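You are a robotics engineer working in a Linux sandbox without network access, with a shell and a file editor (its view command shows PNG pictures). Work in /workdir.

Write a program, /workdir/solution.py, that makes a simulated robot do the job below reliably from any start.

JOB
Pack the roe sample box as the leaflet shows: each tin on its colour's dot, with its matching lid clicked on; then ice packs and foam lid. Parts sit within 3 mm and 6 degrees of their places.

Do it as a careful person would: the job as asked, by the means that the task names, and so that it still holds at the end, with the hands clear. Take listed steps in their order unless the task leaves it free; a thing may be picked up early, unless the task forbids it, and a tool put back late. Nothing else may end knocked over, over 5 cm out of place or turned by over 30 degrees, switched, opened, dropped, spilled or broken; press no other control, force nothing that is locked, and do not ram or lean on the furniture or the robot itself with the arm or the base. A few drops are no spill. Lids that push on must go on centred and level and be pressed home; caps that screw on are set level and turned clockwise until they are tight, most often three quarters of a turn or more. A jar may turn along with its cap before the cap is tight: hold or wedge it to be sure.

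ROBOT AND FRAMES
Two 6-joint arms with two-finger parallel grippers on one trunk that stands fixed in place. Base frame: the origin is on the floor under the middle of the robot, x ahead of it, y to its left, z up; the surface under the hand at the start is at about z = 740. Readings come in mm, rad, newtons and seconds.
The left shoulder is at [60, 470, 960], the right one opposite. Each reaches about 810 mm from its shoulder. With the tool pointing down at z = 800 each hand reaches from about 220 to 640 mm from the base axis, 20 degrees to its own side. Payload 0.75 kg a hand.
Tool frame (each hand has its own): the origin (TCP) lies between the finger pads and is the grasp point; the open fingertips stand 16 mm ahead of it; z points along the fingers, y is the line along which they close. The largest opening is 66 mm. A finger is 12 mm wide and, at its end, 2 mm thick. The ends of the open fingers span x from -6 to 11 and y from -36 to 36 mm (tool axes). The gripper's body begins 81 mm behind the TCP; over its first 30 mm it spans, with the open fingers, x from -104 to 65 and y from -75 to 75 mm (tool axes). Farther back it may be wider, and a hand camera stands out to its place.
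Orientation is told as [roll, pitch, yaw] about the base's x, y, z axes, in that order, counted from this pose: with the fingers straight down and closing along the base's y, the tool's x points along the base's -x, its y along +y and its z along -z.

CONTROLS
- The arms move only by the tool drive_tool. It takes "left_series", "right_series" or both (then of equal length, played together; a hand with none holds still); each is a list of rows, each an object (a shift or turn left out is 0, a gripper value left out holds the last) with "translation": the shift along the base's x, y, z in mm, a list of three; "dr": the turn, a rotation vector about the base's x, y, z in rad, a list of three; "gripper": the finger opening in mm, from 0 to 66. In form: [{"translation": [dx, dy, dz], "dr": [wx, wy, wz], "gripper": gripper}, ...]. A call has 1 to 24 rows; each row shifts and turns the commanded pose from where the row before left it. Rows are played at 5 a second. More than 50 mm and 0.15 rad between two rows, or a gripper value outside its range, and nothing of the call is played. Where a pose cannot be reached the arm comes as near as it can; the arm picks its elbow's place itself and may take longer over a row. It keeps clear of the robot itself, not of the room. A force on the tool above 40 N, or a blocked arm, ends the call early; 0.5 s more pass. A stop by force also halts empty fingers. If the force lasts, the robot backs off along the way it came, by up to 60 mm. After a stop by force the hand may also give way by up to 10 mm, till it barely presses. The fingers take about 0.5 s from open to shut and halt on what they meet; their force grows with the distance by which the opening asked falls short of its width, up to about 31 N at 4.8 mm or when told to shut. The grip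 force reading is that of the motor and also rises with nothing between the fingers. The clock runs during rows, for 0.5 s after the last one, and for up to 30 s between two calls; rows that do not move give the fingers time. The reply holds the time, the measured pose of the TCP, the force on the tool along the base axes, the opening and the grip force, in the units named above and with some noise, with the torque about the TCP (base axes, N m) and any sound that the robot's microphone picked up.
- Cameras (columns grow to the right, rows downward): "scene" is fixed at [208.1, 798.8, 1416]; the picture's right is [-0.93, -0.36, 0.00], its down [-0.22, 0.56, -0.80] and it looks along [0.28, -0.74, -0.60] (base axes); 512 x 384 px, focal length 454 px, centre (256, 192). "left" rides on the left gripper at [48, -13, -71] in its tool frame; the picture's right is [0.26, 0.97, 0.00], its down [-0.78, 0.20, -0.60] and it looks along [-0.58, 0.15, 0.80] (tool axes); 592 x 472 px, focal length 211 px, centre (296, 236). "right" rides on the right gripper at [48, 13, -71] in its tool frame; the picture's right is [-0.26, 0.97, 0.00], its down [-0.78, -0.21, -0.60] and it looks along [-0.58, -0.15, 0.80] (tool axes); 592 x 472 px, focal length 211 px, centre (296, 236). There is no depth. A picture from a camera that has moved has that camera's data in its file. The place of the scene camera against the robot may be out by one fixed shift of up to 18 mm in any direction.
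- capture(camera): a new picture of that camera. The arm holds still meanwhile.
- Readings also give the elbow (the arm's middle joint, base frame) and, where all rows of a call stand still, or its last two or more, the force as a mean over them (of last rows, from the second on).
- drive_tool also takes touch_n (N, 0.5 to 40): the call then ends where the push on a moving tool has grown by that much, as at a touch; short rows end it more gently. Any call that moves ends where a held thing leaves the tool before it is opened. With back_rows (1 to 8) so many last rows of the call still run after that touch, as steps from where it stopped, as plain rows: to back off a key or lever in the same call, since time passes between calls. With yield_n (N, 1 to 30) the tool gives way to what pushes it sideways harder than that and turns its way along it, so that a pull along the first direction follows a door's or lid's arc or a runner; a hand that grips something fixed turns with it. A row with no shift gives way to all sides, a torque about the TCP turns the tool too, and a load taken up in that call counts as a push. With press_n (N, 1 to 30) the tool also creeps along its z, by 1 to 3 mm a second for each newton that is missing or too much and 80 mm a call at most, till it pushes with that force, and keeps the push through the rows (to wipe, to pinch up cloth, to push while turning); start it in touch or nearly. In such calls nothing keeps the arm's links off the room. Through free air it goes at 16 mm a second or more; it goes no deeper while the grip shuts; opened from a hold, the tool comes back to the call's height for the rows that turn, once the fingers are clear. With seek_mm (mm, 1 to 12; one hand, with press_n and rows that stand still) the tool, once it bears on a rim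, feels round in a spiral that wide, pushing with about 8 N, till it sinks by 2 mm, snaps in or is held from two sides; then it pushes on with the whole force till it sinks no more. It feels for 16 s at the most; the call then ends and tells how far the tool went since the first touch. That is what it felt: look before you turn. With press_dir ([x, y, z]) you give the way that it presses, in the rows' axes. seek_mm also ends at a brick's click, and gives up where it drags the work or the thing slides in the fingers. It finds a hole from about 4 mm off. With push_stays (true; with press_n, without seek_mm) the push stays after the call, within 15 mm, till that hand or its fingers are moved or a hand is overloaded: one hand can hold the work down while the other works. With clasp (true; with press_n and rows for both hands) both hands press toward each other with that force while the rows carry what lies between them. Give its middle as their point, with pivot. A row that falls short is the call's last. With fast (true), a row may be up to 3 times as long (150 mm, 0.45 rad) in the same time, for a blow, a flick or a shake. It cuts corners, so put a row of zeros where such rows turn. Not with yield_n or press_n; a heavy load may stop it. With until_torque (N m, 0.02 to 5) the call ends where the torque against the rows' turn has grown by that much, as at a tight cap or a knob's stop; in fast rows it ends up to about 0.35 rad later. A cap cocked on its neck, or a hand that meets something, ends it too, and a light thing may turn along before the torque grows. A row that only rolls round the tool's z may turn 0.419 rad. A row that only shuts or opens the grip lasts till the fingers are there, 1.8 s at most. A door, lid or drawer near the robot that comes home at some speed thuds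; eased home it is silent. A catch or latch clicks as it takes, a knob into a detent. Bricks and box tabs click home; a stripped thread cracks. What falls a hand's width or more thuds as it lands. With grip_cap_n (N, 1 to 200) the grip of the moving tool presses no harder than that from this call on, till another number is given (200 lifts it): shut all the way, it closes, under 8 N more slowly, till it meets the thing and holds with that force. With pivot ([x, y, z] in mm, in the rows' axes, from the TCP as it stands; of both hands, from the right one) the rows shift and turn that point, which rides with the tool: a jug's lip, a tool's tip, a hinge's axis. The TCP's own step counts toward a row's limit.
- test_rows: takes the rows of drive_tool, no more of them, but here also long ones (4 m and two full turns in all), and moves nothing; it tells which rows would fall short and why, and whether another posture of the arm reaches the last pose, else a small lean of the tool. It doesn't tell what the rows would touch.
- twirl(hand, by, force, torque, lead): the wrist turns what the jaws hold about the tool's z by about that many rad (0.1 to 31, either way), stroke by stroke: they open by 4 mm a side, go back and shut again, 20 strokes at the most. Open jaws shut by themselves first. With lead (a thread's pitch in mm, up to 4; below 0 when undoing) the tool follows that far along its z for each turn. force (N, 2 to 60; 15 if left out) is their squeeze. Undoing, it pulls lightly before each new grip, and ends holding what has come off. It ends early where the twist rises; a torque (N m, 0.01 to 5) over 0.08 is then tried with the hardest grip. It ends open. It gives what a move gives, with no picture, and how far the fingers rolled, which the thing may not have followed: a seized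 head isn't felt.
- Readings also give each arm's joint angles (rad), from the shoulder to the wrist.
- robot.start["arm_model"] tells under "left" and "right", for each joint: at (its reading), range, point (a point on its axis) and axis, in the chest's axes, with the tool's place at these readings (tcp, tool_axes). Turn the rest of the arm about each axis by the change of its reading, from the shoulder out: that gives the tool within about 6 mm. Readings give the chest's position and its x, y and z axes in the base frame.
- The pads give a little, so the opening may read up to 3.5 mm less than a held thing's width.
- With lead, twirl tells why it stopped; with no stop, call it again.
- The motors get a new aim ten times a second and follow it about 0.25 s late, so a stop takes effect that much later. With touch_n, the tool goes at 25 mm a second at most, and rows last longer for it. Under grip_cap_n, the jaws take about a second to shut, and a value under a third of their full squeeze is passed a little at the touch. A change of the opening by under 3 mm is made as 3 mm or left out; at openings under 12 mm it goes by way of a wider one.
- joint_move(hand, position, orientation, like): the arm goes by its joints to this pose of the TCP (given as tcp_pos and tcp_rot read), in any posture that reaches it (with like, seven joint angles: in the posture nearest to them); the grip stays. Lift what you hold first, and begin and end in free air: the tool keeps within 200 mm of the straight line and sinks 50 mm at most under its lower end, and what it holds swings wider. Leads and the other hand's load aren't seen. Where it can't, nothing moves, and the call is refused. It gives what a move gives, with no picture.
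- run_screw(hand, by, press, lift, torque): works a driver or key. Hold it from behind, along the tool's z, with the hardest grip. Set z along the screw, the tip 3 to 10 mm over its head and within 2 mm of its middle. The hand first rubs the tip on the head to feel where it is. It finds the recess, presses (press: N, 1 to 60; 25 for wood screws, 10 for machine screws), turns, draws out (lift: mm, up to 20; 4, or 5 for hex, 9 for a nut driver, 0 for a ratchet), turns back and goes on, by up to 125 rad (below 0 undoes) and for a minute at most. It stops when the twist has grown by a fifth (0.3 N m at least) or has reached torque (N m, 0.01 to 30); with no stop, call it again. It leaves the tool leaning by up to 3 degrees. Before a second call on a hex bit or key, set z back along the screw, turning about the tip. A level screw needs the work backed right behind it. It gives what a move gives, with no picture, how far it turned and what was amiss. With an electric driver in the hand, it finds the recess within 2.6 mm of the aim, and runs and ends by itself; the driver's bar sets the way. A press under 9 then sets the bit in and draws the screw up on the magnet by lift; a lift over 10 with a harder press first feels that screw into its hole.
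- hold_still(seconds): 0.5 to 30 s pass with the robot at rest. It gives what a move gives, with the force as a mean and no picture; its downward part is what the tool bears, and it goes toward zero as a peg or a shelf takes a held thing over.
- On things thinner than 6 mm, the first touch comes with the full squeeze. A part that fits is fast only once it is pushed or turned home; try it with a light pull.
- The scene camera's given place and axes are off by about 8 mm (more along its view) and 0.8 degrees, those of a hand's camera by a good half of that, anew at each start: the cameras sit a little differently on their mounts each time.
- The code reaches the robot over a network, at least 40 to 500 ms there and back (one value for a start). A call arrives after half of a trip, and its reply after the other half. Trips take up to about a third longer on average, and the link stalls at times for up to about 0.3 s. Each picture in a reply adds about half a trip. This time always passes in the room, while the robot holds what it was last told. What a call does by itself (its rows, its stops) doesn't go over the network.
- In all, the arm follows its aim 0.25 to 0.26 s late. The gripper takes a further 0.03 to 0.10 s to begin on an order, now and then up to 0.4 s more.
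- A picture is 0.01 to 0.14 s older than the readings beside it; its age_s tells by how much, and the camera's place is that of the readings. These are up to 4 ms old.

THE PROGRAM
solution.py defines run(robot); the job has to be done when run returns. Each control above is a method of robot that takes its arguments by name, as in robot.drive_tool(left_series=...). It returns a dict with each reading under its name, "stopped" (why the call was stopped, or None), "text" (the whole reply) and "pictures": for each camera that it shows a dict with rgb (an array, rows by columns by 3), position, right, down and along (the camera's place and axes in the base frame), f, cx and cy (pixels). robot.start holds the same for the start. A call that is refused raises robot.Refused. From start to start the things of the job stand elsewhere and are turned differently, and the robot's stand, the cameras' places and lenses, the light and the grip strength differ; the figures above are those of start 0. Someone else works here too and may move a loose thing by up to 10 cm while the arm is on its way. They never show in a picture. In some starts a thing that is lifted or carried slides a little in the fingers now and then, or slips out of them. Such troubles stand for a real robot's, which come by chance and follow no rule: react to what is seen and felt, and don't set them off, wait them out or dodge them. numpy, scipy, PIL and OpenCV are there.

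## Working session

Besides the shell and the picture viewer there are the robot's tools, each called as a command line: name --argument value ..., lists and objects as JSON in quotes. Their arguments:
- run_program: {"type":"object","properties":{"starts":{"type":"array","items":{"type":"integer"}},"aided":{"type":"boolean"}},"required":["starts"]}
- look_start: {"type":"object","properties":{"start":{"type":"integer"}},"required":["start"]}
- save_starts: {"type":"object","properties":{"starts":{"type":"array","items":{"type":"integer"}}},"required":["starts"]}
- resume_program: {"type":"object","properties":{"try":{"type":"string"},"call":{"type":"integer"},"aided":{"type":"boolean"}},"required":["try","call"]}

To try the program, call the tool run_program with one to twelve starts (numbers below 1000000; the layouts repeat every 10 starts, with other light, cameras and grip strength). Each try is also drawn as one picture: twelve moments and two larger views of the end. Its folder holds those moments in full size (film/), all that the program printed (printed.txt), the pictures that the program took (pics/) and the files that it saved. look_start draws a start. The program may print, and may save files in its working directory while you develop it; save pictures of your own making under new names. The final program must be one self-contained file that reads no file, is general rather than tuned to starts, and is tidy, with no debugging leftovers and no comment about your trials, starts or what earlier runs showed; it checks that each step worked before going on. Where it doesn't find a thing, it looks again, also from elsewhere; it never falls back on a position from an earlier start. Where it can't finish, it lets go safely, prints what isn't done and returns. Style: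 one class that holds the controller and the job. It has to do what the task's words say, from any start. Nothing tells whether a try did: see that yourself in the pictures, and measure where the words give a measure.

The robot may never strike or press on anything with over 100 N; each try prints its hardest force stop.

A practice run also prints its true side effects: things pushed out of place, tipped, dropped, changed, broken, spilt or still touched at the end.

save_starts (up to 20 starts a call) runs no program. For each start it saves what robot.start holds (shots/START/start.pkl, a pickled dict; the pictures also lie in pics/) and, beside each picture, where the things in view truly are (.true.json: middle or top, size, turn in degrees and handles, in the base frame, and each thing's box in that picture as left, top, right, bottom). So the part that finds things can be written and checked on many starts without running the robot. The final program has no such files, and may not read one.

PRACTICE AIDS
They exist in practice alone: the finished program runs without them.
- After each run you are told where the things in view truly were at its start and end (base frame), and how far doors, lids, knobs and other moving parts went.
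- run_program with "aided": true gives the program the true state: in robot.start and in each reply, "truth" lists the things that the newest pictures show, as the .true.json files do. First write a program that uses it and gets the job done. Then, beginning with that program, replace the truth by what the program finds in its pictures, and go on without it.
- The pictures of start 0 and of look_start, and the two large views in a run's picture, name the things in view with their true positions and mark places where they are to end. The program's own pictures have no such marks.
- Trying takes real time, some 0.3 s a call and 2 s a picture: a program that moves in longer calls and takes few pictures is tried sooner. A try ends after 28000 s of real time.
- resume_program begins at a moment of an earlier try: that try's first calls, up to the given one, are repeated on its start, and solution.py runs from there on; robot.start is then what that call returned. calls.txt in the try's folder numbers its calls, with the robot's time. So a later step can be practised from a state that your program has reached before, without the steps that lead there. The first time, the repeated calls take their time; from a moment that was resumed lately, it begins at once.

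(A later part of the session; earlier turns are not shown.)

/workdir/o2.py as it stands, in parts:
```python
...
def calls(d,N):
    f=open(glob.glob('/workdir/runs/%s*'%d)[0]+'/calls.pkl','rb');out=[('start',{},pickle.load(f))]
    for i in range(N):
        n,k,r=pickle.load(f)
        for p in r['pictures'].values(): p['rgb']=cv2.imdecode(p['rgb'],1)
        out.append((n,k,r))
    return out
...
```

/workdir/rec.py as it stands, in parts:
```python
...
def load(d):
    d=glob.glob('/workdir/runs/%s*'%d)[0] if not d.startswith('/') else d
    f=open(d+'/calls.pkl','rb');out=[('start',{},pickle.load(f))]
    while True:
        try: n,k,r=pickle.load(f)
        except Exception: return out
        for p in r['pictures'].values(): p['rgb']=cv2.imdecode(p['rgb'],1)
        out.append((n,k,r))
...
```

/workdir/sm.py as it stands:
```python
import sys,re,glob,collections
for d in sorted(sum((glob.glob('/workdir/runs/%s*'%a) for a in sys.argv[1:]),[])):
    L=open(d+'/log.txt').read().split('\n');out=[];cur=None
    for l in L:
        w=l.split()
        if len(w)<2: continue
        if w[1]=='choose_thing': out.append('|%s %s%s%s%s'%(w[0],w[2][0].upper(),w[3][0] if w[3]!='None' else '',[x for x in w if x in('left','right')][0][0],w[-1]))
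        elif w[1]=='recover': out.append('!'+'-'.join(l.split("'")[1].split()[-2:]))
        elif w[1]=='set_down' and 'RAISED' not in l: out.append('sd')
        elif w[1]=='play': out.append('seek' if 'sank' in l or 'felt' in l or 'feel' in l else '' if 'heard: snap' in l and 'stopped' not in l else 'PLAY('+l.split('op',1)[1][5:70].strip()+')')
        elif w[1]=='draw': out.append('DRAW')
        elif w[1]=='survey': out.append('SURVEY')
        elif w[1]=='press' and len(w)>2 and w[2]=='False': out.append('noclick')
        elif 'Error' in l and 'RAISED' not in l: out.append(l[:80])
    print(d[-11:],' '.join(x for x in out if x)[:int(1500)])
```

View /workdir/runs/021_start24/film.png

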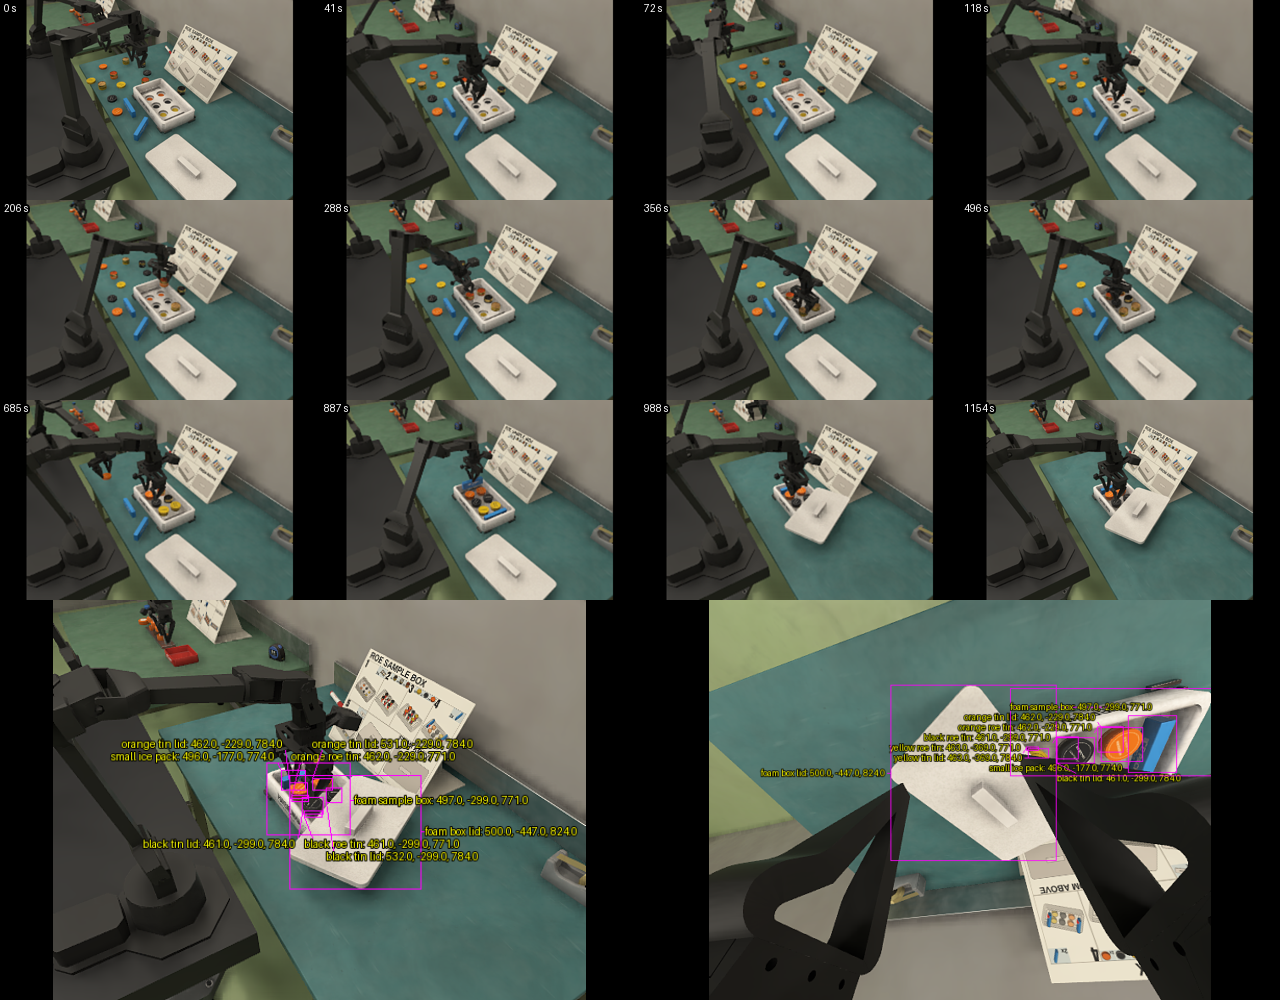

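```bash
cd /workdir && sed -i "s/elif w\[1\]=='press' and len(w)>2 and w\[2\]=='False'/elif '   press False' in l/" sm.py && cat > cl.py <<'E'
import sys,pickle,glob,numpy as np
f=open(glob.glob('/workdir/runs/%s*'%sys.argv[1])[0]+'/calls.pkl','rb');pickle.load(f);a,b=int(sys.argv[2]),int(sys.argv[3])
for i in range(1,b+1):
    n,k,r=pickle.load(f)
    if i<a: continue
    if n=='capture': print(i,n,k);continue
    h=[x for x in('left','right') if x+'_series' in k][0];R=k[h+'_series']
    print(i,h,len(R),'sum',np.sum([x.get('translation',[0,0,0]) for x in R],0).round(),{x:y for x,y in k.items() if 'series' not in x},'t',r['time'],r[h+'_tcp_pos'],'op',r[h+'_opening'],r[h+'_grip_force'],'F',r[h+'_wrist_force'],r['stopped'],[l for l in r['text'].split('\n') if 'heard' in l])
E
python3 cl.py 021_start24 275 281; python3 cl.py 021_start24 676 679; sed -n '/^266 /,/^292/p' runs/021_start24/log.txt | cut -c1-200; grep -A400 "choose_thing cover" runs/021_start21/log.txt | grep -E "seated|align|insert" | cut -c1-200 | head -40
```

```text
275 capture {'camera': 'right'}
276 right 2 sum [ -1.   0. -10.] {} t 411.0 [310.0, -38.1, 790.9] op 65.9 0.0 F [1.3, 1.9, 4.2] None []
277 right 2 sum [  0.  -1. -10.] {} t 411.9 [309.6, -37.7, 780.9] op 65.9 0.1 F [2.2, 2.9, 4.7] None []
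278 right 1 sum [ 0. -1. -3.] {} t 412.7 [309.4, -38.3, 777.7] op 65.9 0.0 F [2.5, 2.6, 4.9] None []
279 right 2 sum [0 0 0] {'grip_cap_n': 200} t 414.4 [309.2, -38.5, 777.3] op 44.5 31.9 F [-0.8, 0.2, 5.8] None []
280 right 17 sum [ 172. -269.  101.] {} t 417.3 [367.6, -92.5, 864.6] op 0.0 25.7 F [3.7, 4.7, 1.0] stopped in row 9 (right hand): the held thing left the tool; the commanded pose is now the measured one []
281 right 10 sum [-2. 29. 29.] {} t 419.9 [367.2, -66.6, 896.2] op 0.0 25.2 F [-9.8, -13.9, -2.0] None []
676 right 2 sum [0 0 0] {'grip_cap_n': 9} t 932.0 [385.8, -685.3, 783.9] op 25.2 6.8 F [0.9, -0.6, 4.7] None []
677 right 24 sum [ 98. 148. 103.] {} t 937.5 [481.4, -537.3, 881.5] op 25.2 6.7 F [-12.7, 1.3, -1.0] None []
678 right 24 sum [ 12. 257.  11.] {} t 941.5 [507.3, -418.3, 886.2] op 0.0 0.2 F [8.5, 1.6, 1.6] stopped in row 12 (right hand): the held thing left the tool; the commanded pose is now the measured one []
679 right 6 sum [21. 21. 17.] {} t 943.4 [524.9, -401.8, 894.4] op 0.0 0.0 F [-1.6, -0.2, -4.3] None []
266 pick 
266   choose_thing tin black [311. -41.] right cost 1.4 tilt 0
271   learn tin 0.84/95/1.00 sur 2.2 step [-0.6 -0.1 -3.8 -0.1 -0.1  0.2]
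273   learn tin 0.82/94/1.00 sur 1.2 step [-0.1  0.  -2.   0.1 -0.  -0.3]
275   learn tin 0.78/88/1.00 sur 1.2 step [-0.5 -0.3 -0.8 -0.3  0.3 -0.5]
278   lower True [-0.6  0.4  0.   0.2 -0.1  0.1] F[2. 3. 5.] op65.9  
279   pick held [-0.1 -0.  37.6] op 44.5
279 insert tin [  0. -35.] right
280 insert RAISED RuntimeError('it slipped out of the fingers')
280 recover RuntimeError('it slipped out of the fingers')
280 look_round [366.67 -94.89 740.  ]
286 pick 
286   choose_thing tin black [288. -28.] right cost 1.4 tilt 0
289   learn tin 0.84/96/1.00 sur 2.3 step [ 1.7 -0.2 -3.9 -0.  -0.  -0. ]
291   learn tin 0.77/87/1.00 sur 1.0 step [-0.  -0.3 -1.6 -0.  -0.1  0.3]
293   learn tin 0.71/80/1.00 sur 0.5 step [-0.7 -0.4 -0.3 -0.1  0.1 -0.8]
296   lower True [-0.6  0.1 -0.7  0.1 -0.1  0.8] F[1. 3. 4.] op65.9  
297   pick held [-0.7 -0.  36.4] op 44.5
297 insert tin [  0. -35.] right
300   align True box 0.98/217 cont 0.71/89 held 0.80/74 rel(rad,tan,z) [  9.9 -12.7  62.8] lean 0.5 yaw -60.0 inhand [-0.4  0.2 34.8] 
302   align True box 0.97/178 cont 0.74/105 held 0.85/78 rel(rad,tan,z) [ 5.9 -5.9 41.9] lean 0.3 yaw -60.2 inhand [-0.3  0.4 34.8] 
303   sink [-0.8  0.3  0.3  0.4  0.1 -0.2] F[2. 1. 4.] op44.5  
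304   sink [ 0.3 -0.2  0.3  0.4  0.1 -0.2] F[ 3. -0.  3.] op44.5  
305   sink [ 0.1 -0.1  1.1  0.4  0.1 -0.2] F[3. 0. 4.] op44.5  
306   align True box 0.84/119 cont 0.63/88 held 0.84/77 rel(rad,tan,z) [ 2.  -3.4 24.2] lean 0.4 yaw -60.2 inhand [-0.2  0.5 34.5] 
307   sink [ 0.1  0.6 -0.2  0.5  0.  -0.2] F[2. 1. 4.] op44.5  
308   sink [ 0.5 -0.2 -0.8  0.5  0.  -0.2] F[2. 1. 4.] op44.5  
309   sink [-1.  -0.8 -0.3  0.4  0.1 -0.2] F[2. 0. 3.] op44.5  
310   align True box 0.67/57 cont 0.64/84 held 0.80/74 rel(rad,tan,z) [-2.  -0.7 13. ] lean 0.7 yaw -60.2 inhand [ 0.4  0.6 34.1] 
311   sink [-2.  -0.5 -0.7  0.1  0.9 -0.1] F[-3. -1.  4.] op44.5  
312   sink [ 0.4  0.1  1.5  0.1  0.9 -0.1] F[-6. -3.  8.] op44.5  
312   insert True
315   sight_seated box 0.91/105 top 0.92/72 [ 0.3  0.4 -1.7  0.1  0.5 -0. ] 
315 pick 
315   choose_thing lid black [ 293. -112.] right cost 1.6 tilt 0
319   learn lid 0.95/143/1.00 sur 0.4 step [-0.3  0.5  0.2 -0.1  0.1  0.1]
321   learn lid 0.98/147/1.00 sur 0.9 step [ 0.2  0.1  0.3 -0.2  0.2 -0.1]
323   learn lid 0.97/146/1.00 sur 1.0 step [ 0.  -0.3  0.5 -0.2  0.2 -0.1]
325   lower True [-1.4 -1.5  0.  -0.8  0.6 -0.1] F[-7. -9.  6.] op65.5  
326   pick held [-0.6  0.  21. ] op 51.7
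326 insert lid [  0. -35.] right
328   align True box 0.96/169 cont 0.61/94 held 0.77/103 rel(rad,tan,z) [  9.7 -13.2  57.8] lean 1.3 yaw -59.6 inhand [-2.1  0.  20.3] 
330   align True box 0.94/148 cont 0.75/124 held 0.71/94 rel(rad,tan,z) [ 7.  -6.8 40.5] lean 1.0 yaw -60.0 inhand [-2.3 -0.  20.3] 
331   sink [-0.9 -0.6  0.8  0.4 -0.9 -0.1] F[2. 0. 4.] op51.7  
332   sink [ 0.7 -0.1  0.   0.4 -0.9 -0.1] F[ 2. -1.  4.] op51.7  
333   sink [ 0.3  0.5  0.9  0.4 -0.9 -0.1] F[2. 1. 4.] op51.7  
334   align True box 0.92/98 cont 0.68/100 held 0.68/90 rel(rad,tan,z) [ 2.1 -2.7 22.5] lean 1.3 yaw -60.1 inhand [-2.4 -0.1 20.3] 
335   sink [-0.2 -0.5 -0.5  0.4 -1.1 -0.1] F[ 2. -0.  6.] op51.7  
336   sink [-0.4  0.9 -0.   0.4 -1.1 -0.1] F[2. 1. 5.] op51.7  
337   sink [ 0.6  0.5 -0.1  0.4 -1.1 -0.1] F[2. 1. 4.] op51.7  
338   align True box 0.70/64 cont 0.69/102 held 0.88/117 rel(rad,tan,z) [ 0.3  0.1 11.4] lean 0.2 yaw -60.1 inhand [-2.1 -0.  20.2] 
339   sink [-0.3  0.4  0.6 -0.  -0.2 -0.1] F[3. 1. 5.] op51.7  
340   sink [ 0.7  0.3  1.9  0.  -0.4 -0. ] F[2. 0. 7.] op51.7  
340   insert True
343   sight_seated box 0.99/125 top 0.83/125 [-0.5 -0.1  1.1 -1.1 -0.4 -0. ] 
343 press False
347   creep [-2.1 -0.6 29.3] F[ 2.  1. 12.] op0.0  
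348   play F[ 1.  0. 17.] op0.0  heard: snap
348   creep [-2.1 -1.  28.4] F[ 1.  0. 17.] op0.0  heard: snap
349   creep [-2.1 -0.9 28.7] F[-9. -3.  9.] op0.0  
350   press clicked
350 pick 
350   choose_thing lid yellow [385. -19.] right cost 1.8 tilt 10
354   learn lid 0.95/143/1.00 sur 0.8 step [-0.3  0.1  0.8 -0.1  0.1 -0.2]
356   learn lid 0.96/144/1.00 sur 0.8 step [-0.3  0.   0.5 -0.2  0.1 -0.5]
358   learn lid 0.97/145/1.00 sur 1.1 step [ 0.1 -0.1  0.6 -0.2  0.2 -0.1]
360   lower True [-0.1 -0.2  0.2 -0.4  0.6  0. ] F[ -9. -11.   5.] op65.9  
361   pick held [ 2.1 -0.  21. ] op 51.2
361 insert lid [70. 35.] right
363   align True box 0.91/81 cont 0.73/126 held 0.89/117 rel(rad,tan,z) [ 8.9 16.1 58.1] lean 0.8 yaw -75.4 inhand [ 0.5 -0.1 20.4] 
365   align True box 0.95/75 cont 0.63/100 held 0.86/113 rel(rad,tan,z) [ 3.5  8.8 43.7] lean 0.3 yaw -74.8 inhand [ 0.6  0.  20.3] 
366   sink [-0.1  1.8  0.5  0.3 -0.   0.3] F[1. 0. 5.] op50.8  
367   sink [ 0.4 -0.9  0.6  0.3 -0.2  0.3] F[1. 0. 5.] op50.8  
368   sink [-1.   0.2 -1.2  0.3 -0.2  0.3] F[3. 0. 4.] op50.8  
369   align True box 0.88/67 cont 0.63/63 held 0.83/110 rel(rad,tan,z) [ 0.6  3.2 20.1] lean 0.2 yaw -74.8 inhand [ 0.6  0.  20.4] 
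370   sink [-1.   0.3  0.1  0.2  0.2  0.2] F[0. 0. 4.] op50.8  
371   sink [0.5 0.3 0.5 0.2 0.1 0.2] F[3. 0. 4.] op50.8  
372   sink [ 0.1 -0.1  0.4  0.2  0.2  0.2] F[1. 1. 4.] op50.8  
373   align True box 0.81/61 cont 0.59/48 held 0.79/104 rel(rad,tan,z) [ 0.1 -0.6 11.9] lean 0.2 yaw -74.8 inhand [ 0.6 -0.  20.3] 
374   sink [ 0.9 -0.   0.6  0.3 -0.1  0.2] F[3. 2. 4.] op50.8  
375   sink [ 0.1 -0.3  2.9  0.3 -0.4 -0.1] F[ 2.  0. 10.] op50.8  
375   insert True
378   sight_seated box 0.99/92 top 0.92/138 [ 0.6  0.8  1.9 -0.6 -0.1  0. ] 
378 press False
382   creep [-1.9  1.1 30.7] F[-2.  0. 12.] op0.0  
383   play F[ 4.  1. 16.] op0.0  heard: snap
383   creep [-2.4  0.8 29.6] F[ 4.  1. 16.] op0.0  heard: snap
384   creep [-2.8  0.9 30.1] F[-8. -2.  9.] op0.0  
385   press clicked
385 pick 
385   choose_thing lid orange [ 277. -226.] right cost 1.8 tilt 0
389   learn lid 0.89/134/1.00 sur 0.6 step [-0.4  0.2  0.6 -0.   0.   0.1]
391   learn lid 0.89/134/1.00 sur 0.3 step [ 0.   0.1  0.2 -0.   0.1  0.6]
393   learn lid 0.93/139/1.00 sur 0.7 step [-0.   0.1  0.4 -0.   0.2  0. ]
395   lower True [-0.9 -1.9  0.3 -0.1  0.5 -0.1] F[-1. -2.  4.] op65.7  
396   pick held [-1.7  0.  20.8] op 51.7
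396 insert lid [-70. -35.] right
398   align True box 0.96/121 cont 0.63/125 held 0.89/119 rel(rad,tan,z) [  8.7 -15.6  57.9] lean 1.5 yaw -60.0 inhand [-1.4  0.  20.5] 
400   align True box 0.87/95 cont 0.63/121 held 0.76/100 rel(rad,tan,z) [ 3.5 -7.1 38. ] lean 0.4 yaw -59.7 inhand [-1.5 -0.  20.8] 
401   sink [ 0.5  1.4  2.9  0.1 -0.6  0.4] F[2. 0. 4.] op51.2  
402   sink [-0.5  0.3  0.4  0.1 -0.6  0.4] F[2. 1. 4.] op51.2  
403   sink [ 0.8  0.5  0.3  0.1 -0.7  0.4] F[3. 1. 4.] op51.2  
404   align True box 0.99/72 cont 0.65/106 held 0.74/98 rel(rad,tan,z) [ 2.  -3.6 21.9] lean 1.0 yaw -59.6 inhand [-1.6 -0.1 20.9] 
405   sink [-1.   0.6  0.7  0.2 -0.9  0.4] F[3. 1. 4.] op51.2  
406   sink [-0.1 -0.  -1.3 -0.  -0.8  0.4] F[0. 1. 5.] op51.2  
407   sink [ 0.5  0.2  0.1  0.1 -0.9  0.4] F[2. 0. 4.] op51.2  
408   align True box 0.82/58 cont 0.66/99 held 0.88/116 rel(rad,tan,z) [-0.  -0.4 11.7] lean 0.7 yaw -59.6 inhand [-1.4 -0.1 20.8] 
409   sink [-0.3 -0.2  0.6 -0.3 -0.7  0.4] F[3. 1. 5.] op51.2  
410   sink [ 0.5  0.2  2.1 -0.2 -0.8  0.1] F[2. 1. 7.] op51.2  
410   insert True
413   sight_seated box 0.92/103 top 0.98/147 [ 0.  -0.   1.3 -1.  -0.5 -0. ] 
413 press False
417   creep [ 1.9  1.1 29.4] F[ 5.  2. 14.] op0.0  
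418   creep [ 1.8  1.1 29.3] F[ 4.  2. 16.] op0.0  
419   play F[ 4.  2. 24.] op0.0  heard: snap
419   creep [ 1.2  0.4 28.2] F[ 4.  2. 24.] op0.0  heard: snap
420   creep [ 1.4  0.8 29.1] F[-11.  -7.   3.] op0.0  
421   press clicked
421 pick 
421   choose_thing lid yellow [245. 113.] right cost 4.8 tilt 30
425   learn lid 0.87/130/1.00 sur 0.5 step [-0.7 -0.6  0.3 -0.1 -0.1  0.1]
427   learn lid 0.87/130/1.00 sur 0.4 step [-0.1 -0.2 -0.2 -0.1 -0.1  0.1]
429   learn lid 0.88/132/1.00 sur 0.7 step [ 0.4  0.4  0.4 -0.1 -0.1  0.5]
432   lower True [-0.  -0.5 -0.7 -0.   0.5 -0.2] F[ -8. -14.   5.] op65.7  
433   pick held [ 2.8  0.  19.6] op 51.0
433 insert lid [ 70. -35.] right
436   align True box 0.99/67 cont 0.65/136 held 0.73/93 rel(rad,tan,z) [ 9.8 18.7 63.6] lean 1.3 yaw 44.5 inhand [ 2.2 -0.1 18.3] 
438   align True box 0.99/76 cont 0.72/128 held 0.79/100 rel(rad,tan,z) [ 6.9  7.6 41.9] lean 0.4 yaw 45.3 inhand [ 2.3 -0.1 18.2] 
439   sink [ 1.   0.3  0.6 -0.4 -0.4  0.3] F[2. 1. 4.] op51.0  
440   sink [-0.9 -0.1  0.1 -0.3 -0.3  0.4] F[2. 1. 3.] op51.0  
441   sink [ 0.1  0.3 -0.6 -0.3 -0.3  0.3] F[2. 1. 4.] op51.0  
442   align True box 0.92/78 cont 0.69/101 held 0.76/96 rel(rad,tan,z) [ 2.7  3.8 20.5] lean 0.8 yaw 45.4 inhand [ 2.2 -0.1 18.3] 
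443   sink [-1.2 -0.3  0.5 -0.3 -0.5  0.3] F[3. 0. 4.] op51.0  
444   sink [-0.7  0.5 -0.8 -0.3 -0.4  0.3] F[0. 0. 4.] op51.0  
445   sink [-0.3 -1.7 -0.1 -0.3 -0.4  0.3] F[-1. -0.  4.] op51.0  
446   align True box 0.93/82 cont 0.71/90 held 0.82/105 rel(rad,tan,z) [-0.1 -1.2 10.9] lean 0.5 yaw 45.3 inhand [ 2.  -0.1 18.6] 
447   sink [-0.2 -0.9 -0.2 -0.1 -0.3  0.2] F[-2. -0.  4.] op51.0  
448   sink [ 0.3  0.1  2.3 -0.1 -0.4 -0.1] F[-2. -0.  8.] op51.0  
448   insert True
451   sight_seated box 0.96/93 top 0.87/131 [ 0.8  0.4  2.   0.2 -0.3 -0. ] 
451 press False
455   creep [ 3.5 -2.1 30.1] F[-6. -1. 12.] op0.0  
456   play F[-4.  0. 21.] op0.0  heard: snap
456   creep [ 3.6 -2.6 28.5] F[-4.  0. 21.] op0.0  heard: snap
457   creep [ 3.3 -2.3 28.9] F[-8. -1.  8.] op0.0  
458   press clicked
458 pick 
458   choose_thing lid black [580.  19.] right cost 5.9 tilt 45
463   learn lid 0.79/119/1.00 sur 1.4 step [-3.2 -0.4  0.5 -0.3  0.3  0.5]
465   learn lid 0.82/123/1.00 sur 1.2 step [-0.3  0.2  0.6 -0.2  0.3 -0.2]
467 look_round [576.11  19.01 740.  ]
475 pick RAISED RuntimeError('it was not where it had been seen')
475 recover RuntimeError('it was not where it had been seen')
475 pick 
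475   choose_thing lid orange [362. 232.] left cost 13.2 tilt 15
479   learn lid 0.95/143/1.00 sur 0.5 step [ 1.2  0.4  0.4 -0.   0.2 -0.4]
481   learn lid 0.96/144/1.00 sur 0.9 step [ 0.1  0.1  0.4  0.1  0.4 -0.3]
483   learn lid 0.96/144/1.00 sur 0.8 step [-0.2  0.2  0.   0.1  0.3 -0.5]
486   lower True [ 0.3  0.6  1.1 -0.2 -0.2  0.8] F[ 2. -3.  6.] op65.9  
487   pick held [ 2.3 -0.  21.5] op 50.8
487 set_down 
487   choose_spot [310. -20.]
492   sink [ 1.1  0.8 -0.1  0.  -0.4  0.2] F[ 2. -0.  4.] op50.8  
493   sink [ 0.4  0.4  1.8 -0.1 -0.5  0.2] F[ 2. -3.  6.] op50.8  
494   sink [ 1.  -1.   5.1 -0.4 -0.6  0.4] F[-2.  8. 13.] op50.8  
496 pick 
496   choose_thing lid orange [311. -21.] right cost 1.7 tilt 5
502   learn lid 0.92/138/1.00 sur 0.3 step [-2.5  0.5  0.3  0.  -0.   0.3]
504   learn lid 0.96/144/1.00 sur 0.5 step [ 0.2 -0.   0.4 -0.1  0.1 -0.9]
506   learn lid 0.95/143/1.00 sur 1.0 step [-0.1 -0.1  0.7 -0.1  0.2 -0.4]
509   lower True [-1.5 -0.1 -0.9 -0.1  0.2  0.3] F[-1. -2.  5.] op65.9  
510   pick held [-0.7 -0.  18.8] op 51.4
510 insert lid [-70.  35.] right
512   align True box 0.92/84 cont 0.63/88 held 0.82/105 rel(rad,tan,z) [  6.2 -15.5  59.7] lean 0.1 yaw -59.8 inhand [-1.5 -0.  18.5] 
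514   align True box 0.99/78 cont 0.59/69 held 0.77/98 rel(rad,tan,z) [ 5.2 -6.2 41.5] lean 0.5 yaw -59.7 inhand [-1.6 -0.  18.6] 
515   sink [-0.1  0.6  0.6  0.6 -0.1  0.3] F[2. 1. 4.] op51.4  
516   sink [ 0.3  0.1 -0.8  0.6 -0.1  0.3] F[2. 1. 4.] op51.4  
517   sink [-0.5  0.1  0.6  0.6 -0.1  0.3] F[2. 1. 5.] op51.4  
518   align True box 0.96/70 cont 0.64/61 held 0.83/106 rel(rad,tan,z) [-0.  -2.8 21.6] lean 0.4 yaw -59.7 inhand [-1.4 -0.1 18.6] 
519   sink [-0.2 -0.9 -1.4  0.   0.5  0.3] F[-0.  0.  4.] op51.4  
520   sink [-0.2  0.7  0.9  0.   0.5  0.3] F[1. 1. 4.] op51.4  
521   sink [0.5 0.2 0.6 0.1 0.4 0.3] F[2. 1. 5.] op51.4  
522   align True box 0.94/63 cont 0.64/52 held 0.87/110 rel(rad,tan,z) [ 0.4 -0.3 12. ] lean 0.4 yaw -59.7 inhand [-1.3 -0.1 18.5] 
523   sink [-0.6  0.4 -0.5  0.   0.4  0.3] F[ 2. -0.  5.] op51.4  
524   sink [ 0.3 -0.   1.9  0.   0.4 -0.1] F[-3. -2.  8.] op51.4  
524   insert True
527   sight_seated box 0.98/98 top 0.92/138 [-0.  -0.5  1.8 -0.6 -0.1  0. ] 
527 press False
531   creep [ 1.6 -0.1 29.4] F[ 8.  5. 16.] op0.0  
532   creep [ 1.6 -0.1 29.4] F[ 8.  3. 17.] op0.0  
533   play F[10.  5. 23.] op0.0  heard: snap
533   creep [ 0.9 -0.6 28.5] F[10.  5. 23.] op0.0  heard: snap
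534   creep [ 0.7 -0.6 29.2] F[-13.  -6.   4.] op0.0  
535   press clicked
535 pick 
535   choose_thing lid black [611. 111.] left cost 14.1 tilt 25
540   learn lid 0.97/146/1.00 sur 1.2 step [ 0.7  0.5  0.5  0.2  0.4 -0. ]
542   learn lid 0.95/143/1.00 sur 1.1 step [-0.1  0.4  0.2  0.1  0.4  0.4]
544   learn lid 0.91/136/1.00 sur 1.0 step [ 0.1  0.2 -0.   0.2  0.3 -0.1]
547   lower True [ 0.3 -0.1 -0.7  0.1 -0.3  0.1] F[-12.   9.   4.] op65.9  
548   pick held [ 2.4 -0.  19.6] op 50.8
548 set_down 
548   choose_spot [310. -80.]
553   sink [ 1.8  0.8  0.5 -0.1 -0.   0.5] F[ 1. -2.  4.] op50.8  
554   sink [ 1.9  0.8  1.2 -0.2 -0.1  0.7] F[ 1. -1.  5.] op50.8  
555   sink [ 2.4 -0.8  4.7 -0.7 -0.5  0.6] F[-2.  7. 12.] op50.8  
557 pick 
557   choose_thing lid black [312. -81.] right cost 1.7 tilt 0
563   learn lid 0.96/144/1.00 sur 0.7 step [-2.3  0.3  0.6 -0.1  0.1 -0.1]
565   learn lid 0.97/146/1.00 sur 0.6 step [-0.2 -0.3 -0.  -0.1  0.2 -0.4]
567   learn lid 0.97/146/1.00 sur 0.9 step [-0.4  0.3  0.1 -0.2  0.3 -1.6]
570   lower True [ 0.5  0.2 -2.1 -0.2  0.6  1.7] F[ -8. -10.   4.] op65.9  
571   pick held [ 1.4  0.  19.1] op 51.4
571 insert lid [ 0. 35.] right
573   align True box 0.94/97 cont 0.56/99 held 0.75/97 rel(rad,tan,z) [ 3.4 13.5 58.9] lean 1.4 yaw -60.3 inhand [ 0.9 -0.  18.7] 
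575   align True box 0.90/83 cont 0.52/78 held 0.73/94 rel(rad,tan,z) [ 6.7 11.6 39.1] lean 0.4 yaw -59.7 inhand [ 1.  -0.1 18.7] 
576   sink [-0.1 -0.3 -1.1 -0.3 -0.1  0.2] F[4. 2. 3.] op51.4  
577   sink [ 0.2 -0.6  1.6 -0.2 -0.2  0.3] F[4. 2. 4.] op51.4  
578   sink [ 0.4  0.9 -0.1 -0.2 -0.4  0.3] F[3. 2. 5.] op51.4  
579   align True box 0.91/67 cont 0.68/84 held 0.78/102 rel(rad,tan,z) [ 1.8  3.9 21.5] lean 0.7 yaw -59.7 inhand [ 0.8 -0.  18.8] 
580   sink [-0.3  0.6  0.6  0.1 -0.5  0.3] F[2. 0. 4.] op51.4  
581   sink [ 0.1 -0.9  0.2  0.2 -0.7  0.3] F[2. 2. 4.] op51.4  
582   sink [ 0.1  0.1 -0.7  0.1 -0.6  0.3] F[ 2. -0.  5.] op51.4  
583   align True box 0.91/58 cont 0.76/80 held 0.74/95 rel(rad,tan,z) [-0.1  0.1 10.7] lean 0.6 yaw -59.7 inhand [ 0.8 -0.  18.8] 
584   sink [-0.2 -0.   0.2  0.1 -0.6  0.2] F[4. 1. 5.] op51.4  
585   sink [ 0.2  0.   2.7  0.2 -0.7 -0. ] F[3. 2. 7.] op51.4  
585   insert True
588   sight_seated box 0.89/88 top 0.86/129 [ 0.3  0.5  1.3 -1.1 -0.3 -0. ] 
588 press False
592   creep [ 0.1 -0.9 29.2] F[ 8.  2. 15.] op0.0  
593   creep [ 0.4 -1.  29.3] F[ 7.  2. 17.] op0.0  
594   play F[ 7.  2. 22.] op0.0  heard: snap
594   creep [-0.3 -1.4 28.4] F[ 7.  2. 22.] op0.0  heard: snap
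595   creep [-0.1 -1.2 28.9] F[-12.  -5.   7.] op0.0  
596   press clicked
596 pick 
596   choose_thing pack None [ 325. -405.] right cost 2.6 tilt 0
599   learn pack 0.95/84/1.00 sur 1.1 step [-1.3  4.3 -1.2 -0.   0.1 -0.7]
601   learn pack 0.88/99/1.00 sur 0.3 step [ 0.5  0.1 -0.   0.  -0.1  0. ]
604   learn pack 0.91/102/1.00 sur 0.8 step [-0.1  0.1  0.1  0.3  0.1  0. ]
607   lower True [-0.2 -0.6  0.2 -0.2 -0.1  0.1] F[1. 1. 5.] op44.1  
608   pick held [-0.7  0.  46.3] op 19.1
608 insert pack [122.   0.] right
611   align True box 0.87/34 cont 0.75/139 held 0.88/76 rel(rad,tan,z) [ 8.9 14.6 59.9] lean 1.9 yaw -0.3 inhand [-1.7 -0.6 47.3] 
613   align True box 0.90/28 cont 0.75/124 held 0.88/76 rel(rad,tan,z) [ 5.4  8.2 42.9] lean 0.2 yaw -0.0 inhand [-1.5 -0.6 46.8] 
614   sink [ 0.2  1.   0.5 -0.1  0.1 -0.1] F[3. 1. 3.] op19.1  
615   sink [ 0.2  0.7 -0.5 -0.1  0.1 -0.1] F[ 2. -0.  4.] op19.1  
616   sink [ 0.1  0.1 -0.2 -0.1  0.1 -0.2] F[2. 0. 4.] op19.1  
617   align True box 1.00/27 cont 0.82/111 held 0.88/78 rel(rad,tan,z) [ 1.1  2.7 22.5] lean 0.5 yaw -0.3 inhand [-1.2 -0.8 47. ] 
618   sink [-0.7 -0.1 -0.6 -0.   0.5 -0.3] F[2. 1. 3.] op19.1  
619   sink [-0.1  0.8  0.3 -0.   0.5 -0.3] F[ 2. -0.  5.] op19.1  
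620   sink [ 0.3 -0.9  0.4 -0.   0.5 -0.3] F[2. 0. 3.] op19.1  
621   align True box 1.00/22 cont 0.83/101 held 0.84/76 rel(rad,tan,z) [-0.2 -1.1 13.3] lean 0.6 yaw -0.5 inhand [-1.2 -0.9 47. ] 
622   sink [ 0.2 -1.2 -0.9 -0.   0.6 -0.6] F[ 2. -1.  3.] op19.1  
623   sink [ 0.3  0.2  0.4 -0.   0.6 -0. ] F[ 2. -0.  4.] op19.1  
623   insert True
626   sight_seated box 0.91/29 top 0.94/62 [ 0.6  1.3 -1.5  1.1 -0.5 -0.2] 
626 pick 
626   choose_thing pack None [ 338. -242.] right cost 3.0 tilt 0
629   learn pack 0.86/76/1.00 sur 1.1 step [ 0.2  1.2 -1.  -0.1  0.  -0.3]
631   learn pack 0.80/90/1.00 sur 0.8 step [-0.1  0.6 -0.5 -0.1  0.2  0.1]
634   learn pack 0.81/91/1.00 sur 0.6 step [ 0.2 -0.1  0.2  0.1  0.2 -0.1]
637   lower True [-1.2 -0.9 -0.7 -0.1  0.1  0.3] F[-0. -1.  4.] op44.1  
638   pick held [-0.9 -0.  45.8] op 19.1
638 insert pack [-122.    0.] right
641   align True box 0.84/63 cont 0.74/142 held 0.78/67 rel(rad,tan,z) [  5.3 -13.9  57.2] lean 0.5 yaw -0.5 inhand [-1.5  0.1 48.4] 
643   align True box 0.84/46 cont 0.77/140 held 0.88/75 rel(rad,tan,z) [ 4.2 -8.4 41.2] lean 0.4 yaw 0.3 inhand [-1.5  0.3 48.1] 
645   align True box 0.88/50 cont 0.75/131 held 0.89/76 rel(rad,tan,z) [ 1.1 -7.5 40.1] lean 0.4 yaw 0.0 inhand [-1.5  0.2 48. ] 
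646   sink [ 0.2 -1.6  1.3 -0.2  0.5  0. ] F[-1. -1.  3.] op19.1  
647   sink [ 0.6 -0.8 -0.3 -0.1  0.3  0.1] F[2. 1. 4.] op19.1  
648   sink [ 0.6  0.1  0.3 -0.1  0.3  0.1] F[3. 2. 4.] op19.1  
649   align True box 0.98/47 cont 0.71/108 held 0.89/76 rel(rad,tan,z) [ 1.  -3.  23.1] lean 0.6 yaw 0.1 inhand [-1.2  0.3 48.2] 
650   sink [ 0.3  0.1 -0.2  0.1  0.6  0.1] F[3. 2. 3.] op19.1  
651   sink [-0.6 -0.3 -0.6  0.   0.8  0.1] F[ 0. -0.  3.] op19.1  
652   sink [-0.2 -0.6 -0.   0.   0.8  0.1] F[-1. -1.  3.] op19.1  
653   align True box 1.00/27 cont 0.71/93 held 0.88/75 rel(rad,tan,z) [-0.5 -0.3 12.4] lean 0.6 yaw 0.1 inhand [-1.3  0.4 48.6] 
654   sink [0.2 0.  0.3 0.2 0.6 0.1] F[-1. -1.  3.] op19.1  
655   sink [ 0.1  0.5  0.9  0.3  0.5 -0. ] F[2. 2. 4.] op19.1  
655   insert True
658   sight_seated box 0.98/47 top 0.89/59 [ 1.2  0.7 -2.6  2.2 -0.9 -0.3] 
658 pick 
658   choose_thing cover None [ 381. -682.] right cost 1.3 tilt 5
667   learn cover 1.00/103/0.56 sur 0.6 step [ 4.9  0.4 -0.4 -0.   0.1 -0. ]
669   learn cover 1.00/90/0.49 sur 0.5 step [ 0.4  0.   0.1 -0.1  0.2 -0. ]
672   learn cover 1.00/82/0.45 sur 0.3 step [ 0.1 -0.5 -0.  -0.   0.1  0. ]
675   lower True [-1.1  0.4 -0.4  0.2 -0.1 -0.1] F[0. 0. 5.] op56.1  
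676   pick held [-3.   0.  45.1] op 25.2
676 insert cover [0. 0.] right
678 insert RAISED RuntimeError('it slipped out of the fingers')
678 recover RuntimeError('it slipped out of the fingers')
678 look_round [ 504.54 -420.47  740.  ]
684 pick 
684 survey (1.0,)
749 survey (-1.0,)
813 pick RAISED LookupError('none was found within reach')
668 insert cover [0. 0.] right
670   align False box 0.00/0 cont 0.00/0 held 0.94/51 rel(rad,tan,z) [-2.7 17.3 50.2] lean 0.3 yaw -0.0 inhand [ 3.6 -0.2 45.4] 
672   align False box 0.00/0 cont 0.00/0 held 0.94/51 rel(rad,tan,z) [ 3.7  4.9 37.1] lean 0.3 yaw -0.2 inhand [ 3.2 -0.2 45.5] 
676   align False box 0.00/0 cont 0.00/0 held 0.94/51 rel(rad,tan,z) [-0.3  3.7 19.2] lean 0.7 yaw 0.2 inhand [ 2.8 -0.2 45.6] 
680   align False box 0.00/0 cont 0.00/0 held 0.96/52 rel(rad,tan,z) [-0.5  1.   6.7] lean 0.8 yaw 0.3 inhand [ 1.6 -0.2 45.9] 
682   insert True
685   sight_seated box 0.00/0 top 1.00/78 [ 2.5 -0.3  2.4  0.2 -1.4  0.1] 
687   sight_seated box 0.00/0 top 1.00/85 [ 2.5 -0.1  2.1  0.2 -1.3  0.2] 
689   sight_seated box 0.00/0 top 1.00/90 [ 2.4 -0.2  2.1  0.1 -1.4  0.1] 
695 insert cover [0. 0.] right
697   align False box 0.00/0 cont 0.00/0 held 0.94/51 rel(rad,tan,z) [-0.3 15.7 50. ] lean 1.3 yaw -0.1 inhand [ 2.2 -0.3 46.4] 
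699   align False box 0.00/0 cont 0.00/0 held 0.94/51 rel(rad,tan,z) [ 0.8  7.4 38.4] lean 0.3 yaw -0.6 inhand [ 1.4 -0.3 46.6] 
701   align False box 0.00/0 cont 0.00/0 held 0.94/51 rel(rad,tan,z) [ 1.   8.4 37.8] lean 0.2 yaw 0.1 inhand [ 1.  -0.3 46.7] 
705   align False box 0.00/0 cont 0.00/0 held 0.93/50 rel(rad,tan,z) [ 0.4  3.  18.1] lean 0.4 yaw 0.4 inhand [ 0.3 -0.2 46.9] 
709   align False box 0.00/0 cont 0.00/0 held 0.93/50 rel(rad,tan,z) [-0.8  1.1  7.1] lean 0.2 yaw 0.5 inhand [-0.6 -0.2 47.2] 
711   insert True
714   sight_seated box 0.00/0 top 1.00/79 [ 2.3  0.5  2.2  0.2 -1.4  0.4] 
716   sight_seated box 0.00/0 top 1.00/87 [ 2.6  0.7  2.4  0.2 -1.4  0.4] 
718   sight_seated box 0.00/0 top 1.00/90 [ 2.3  0.9  2.3  0.1 -1.4  0.4] 
724 insert cover [0. 0.] right
726   align False box 0.00/0 cont 0.00/0 held 0.91/50 rel(rad,tan,z) [ 1.  15.3 50.2] lean 1.5 yaw -0.5 inhand [ 0.4 -0.5 46.8] 
728   align False box 0.00/0 cont 0.00/0 held 0.94/51 rel(rad,tan,z) [ 1.1  6.9 38.2] lean 0.5 yaw -0.3 inhand [-0.2 -0.5 46.9] 
730   align False box 0.00/0 cont 0.00/0 held 0.94/51 rel(rad,tan,z) [ 1.2  8.1 37.7] lean 0.1 yaw -0.1 inhand [-0.6 -0.5 47. ] 
734   align False box 0.00/0 cont 0.00/0 held 0.94/51 rel(rad,tan,z) [ 0.4  2.9 18.5] lean 0.4 yaw 0.5 inhand [-1.6 -0.5 47.3] 
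738   align False box 0.00/0 cont 0.00/0 held 0.96/51 rel(rad,tan,z) [-1.   0.6  7.2] lean 0.4 yaw 0.6 inhand [-2.2 -0.4 47.5] 
740   insert True
743   sight_seated box 0.00/0 top 1.00/77 [ 3.3  0.5  2.6  0.1 -1.5  0.5] 
745   sight_seated box 0.00/0 top 1.00/86 [ 3.1  0.7  2.4  0.2 -1.5  0.5] 
747   sight_seated box 0.00/0 top 1.00/92 [ 3.5  0.6  2.2  0.1 -1.4  0.5] 
753 insert cover [0. 0.] right
755   align False box 0.00/0 cont 0.00/0 held 0.87/46 rel(rad,tan,z) [ 3.3 16.8 52.6] lean 1.5 yaw -0.6 inhand [-5.3 -0.4 45.3] 
757   align False box 0.00/0 cont 0.00/0 held 0.94/50 rel(rad,tan,z) [ 2.8  6.6 40.8] lean 0.4 yaw -0.5 inhand [-5.6 -0.6 45.2] 
759   align False box 0.00/0 cont 0.00/0 held 0.89/48 rel(rad,tan,z) [ 0.8  8.4 36.8] lean 0.1 yaw -0.4 inhand [-5.5 -0.8 45.1] 
761   align False box 0.00/0 cont 0.00/0 held 0.87/47 rel(rad,tan,z) [ 0.9  9.2 36.1] lean 0.2 yaw 0.0 inhand [-5.5 -0.8 45.1] 
765   align False box 0.00/0 cont 0.00/0 held 0.89/48 rel(rad,tan,z) [-0.1  2.6 16.8] lean 0.6 yaw 0.6 inhand [-5.5 -0.8 45.1] 
769   align False box 0.00/0 cont 0.00/0 held 0.94/51 rel(rad,tan,z) [-0.  -0.4  7.9] lean 0.7 yaw 0.7 inhand [-5.5 -0.8 45.1] 
771   insert True
774   sight_seated box 0.00/0 top 1.00/77 [ 2.8  1.   2.6  0.2 -1.3  0.6] 
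776   sight_seated box 0.00/0 top 1.00/86 [ 2.6  0.9  2.5  0.2 -1.4  0.6] 
778   sight_seated box 0.00/0 top 1.00/91 [ 2.7  1.   2.4  0.1 -1.4  0.6] 
```

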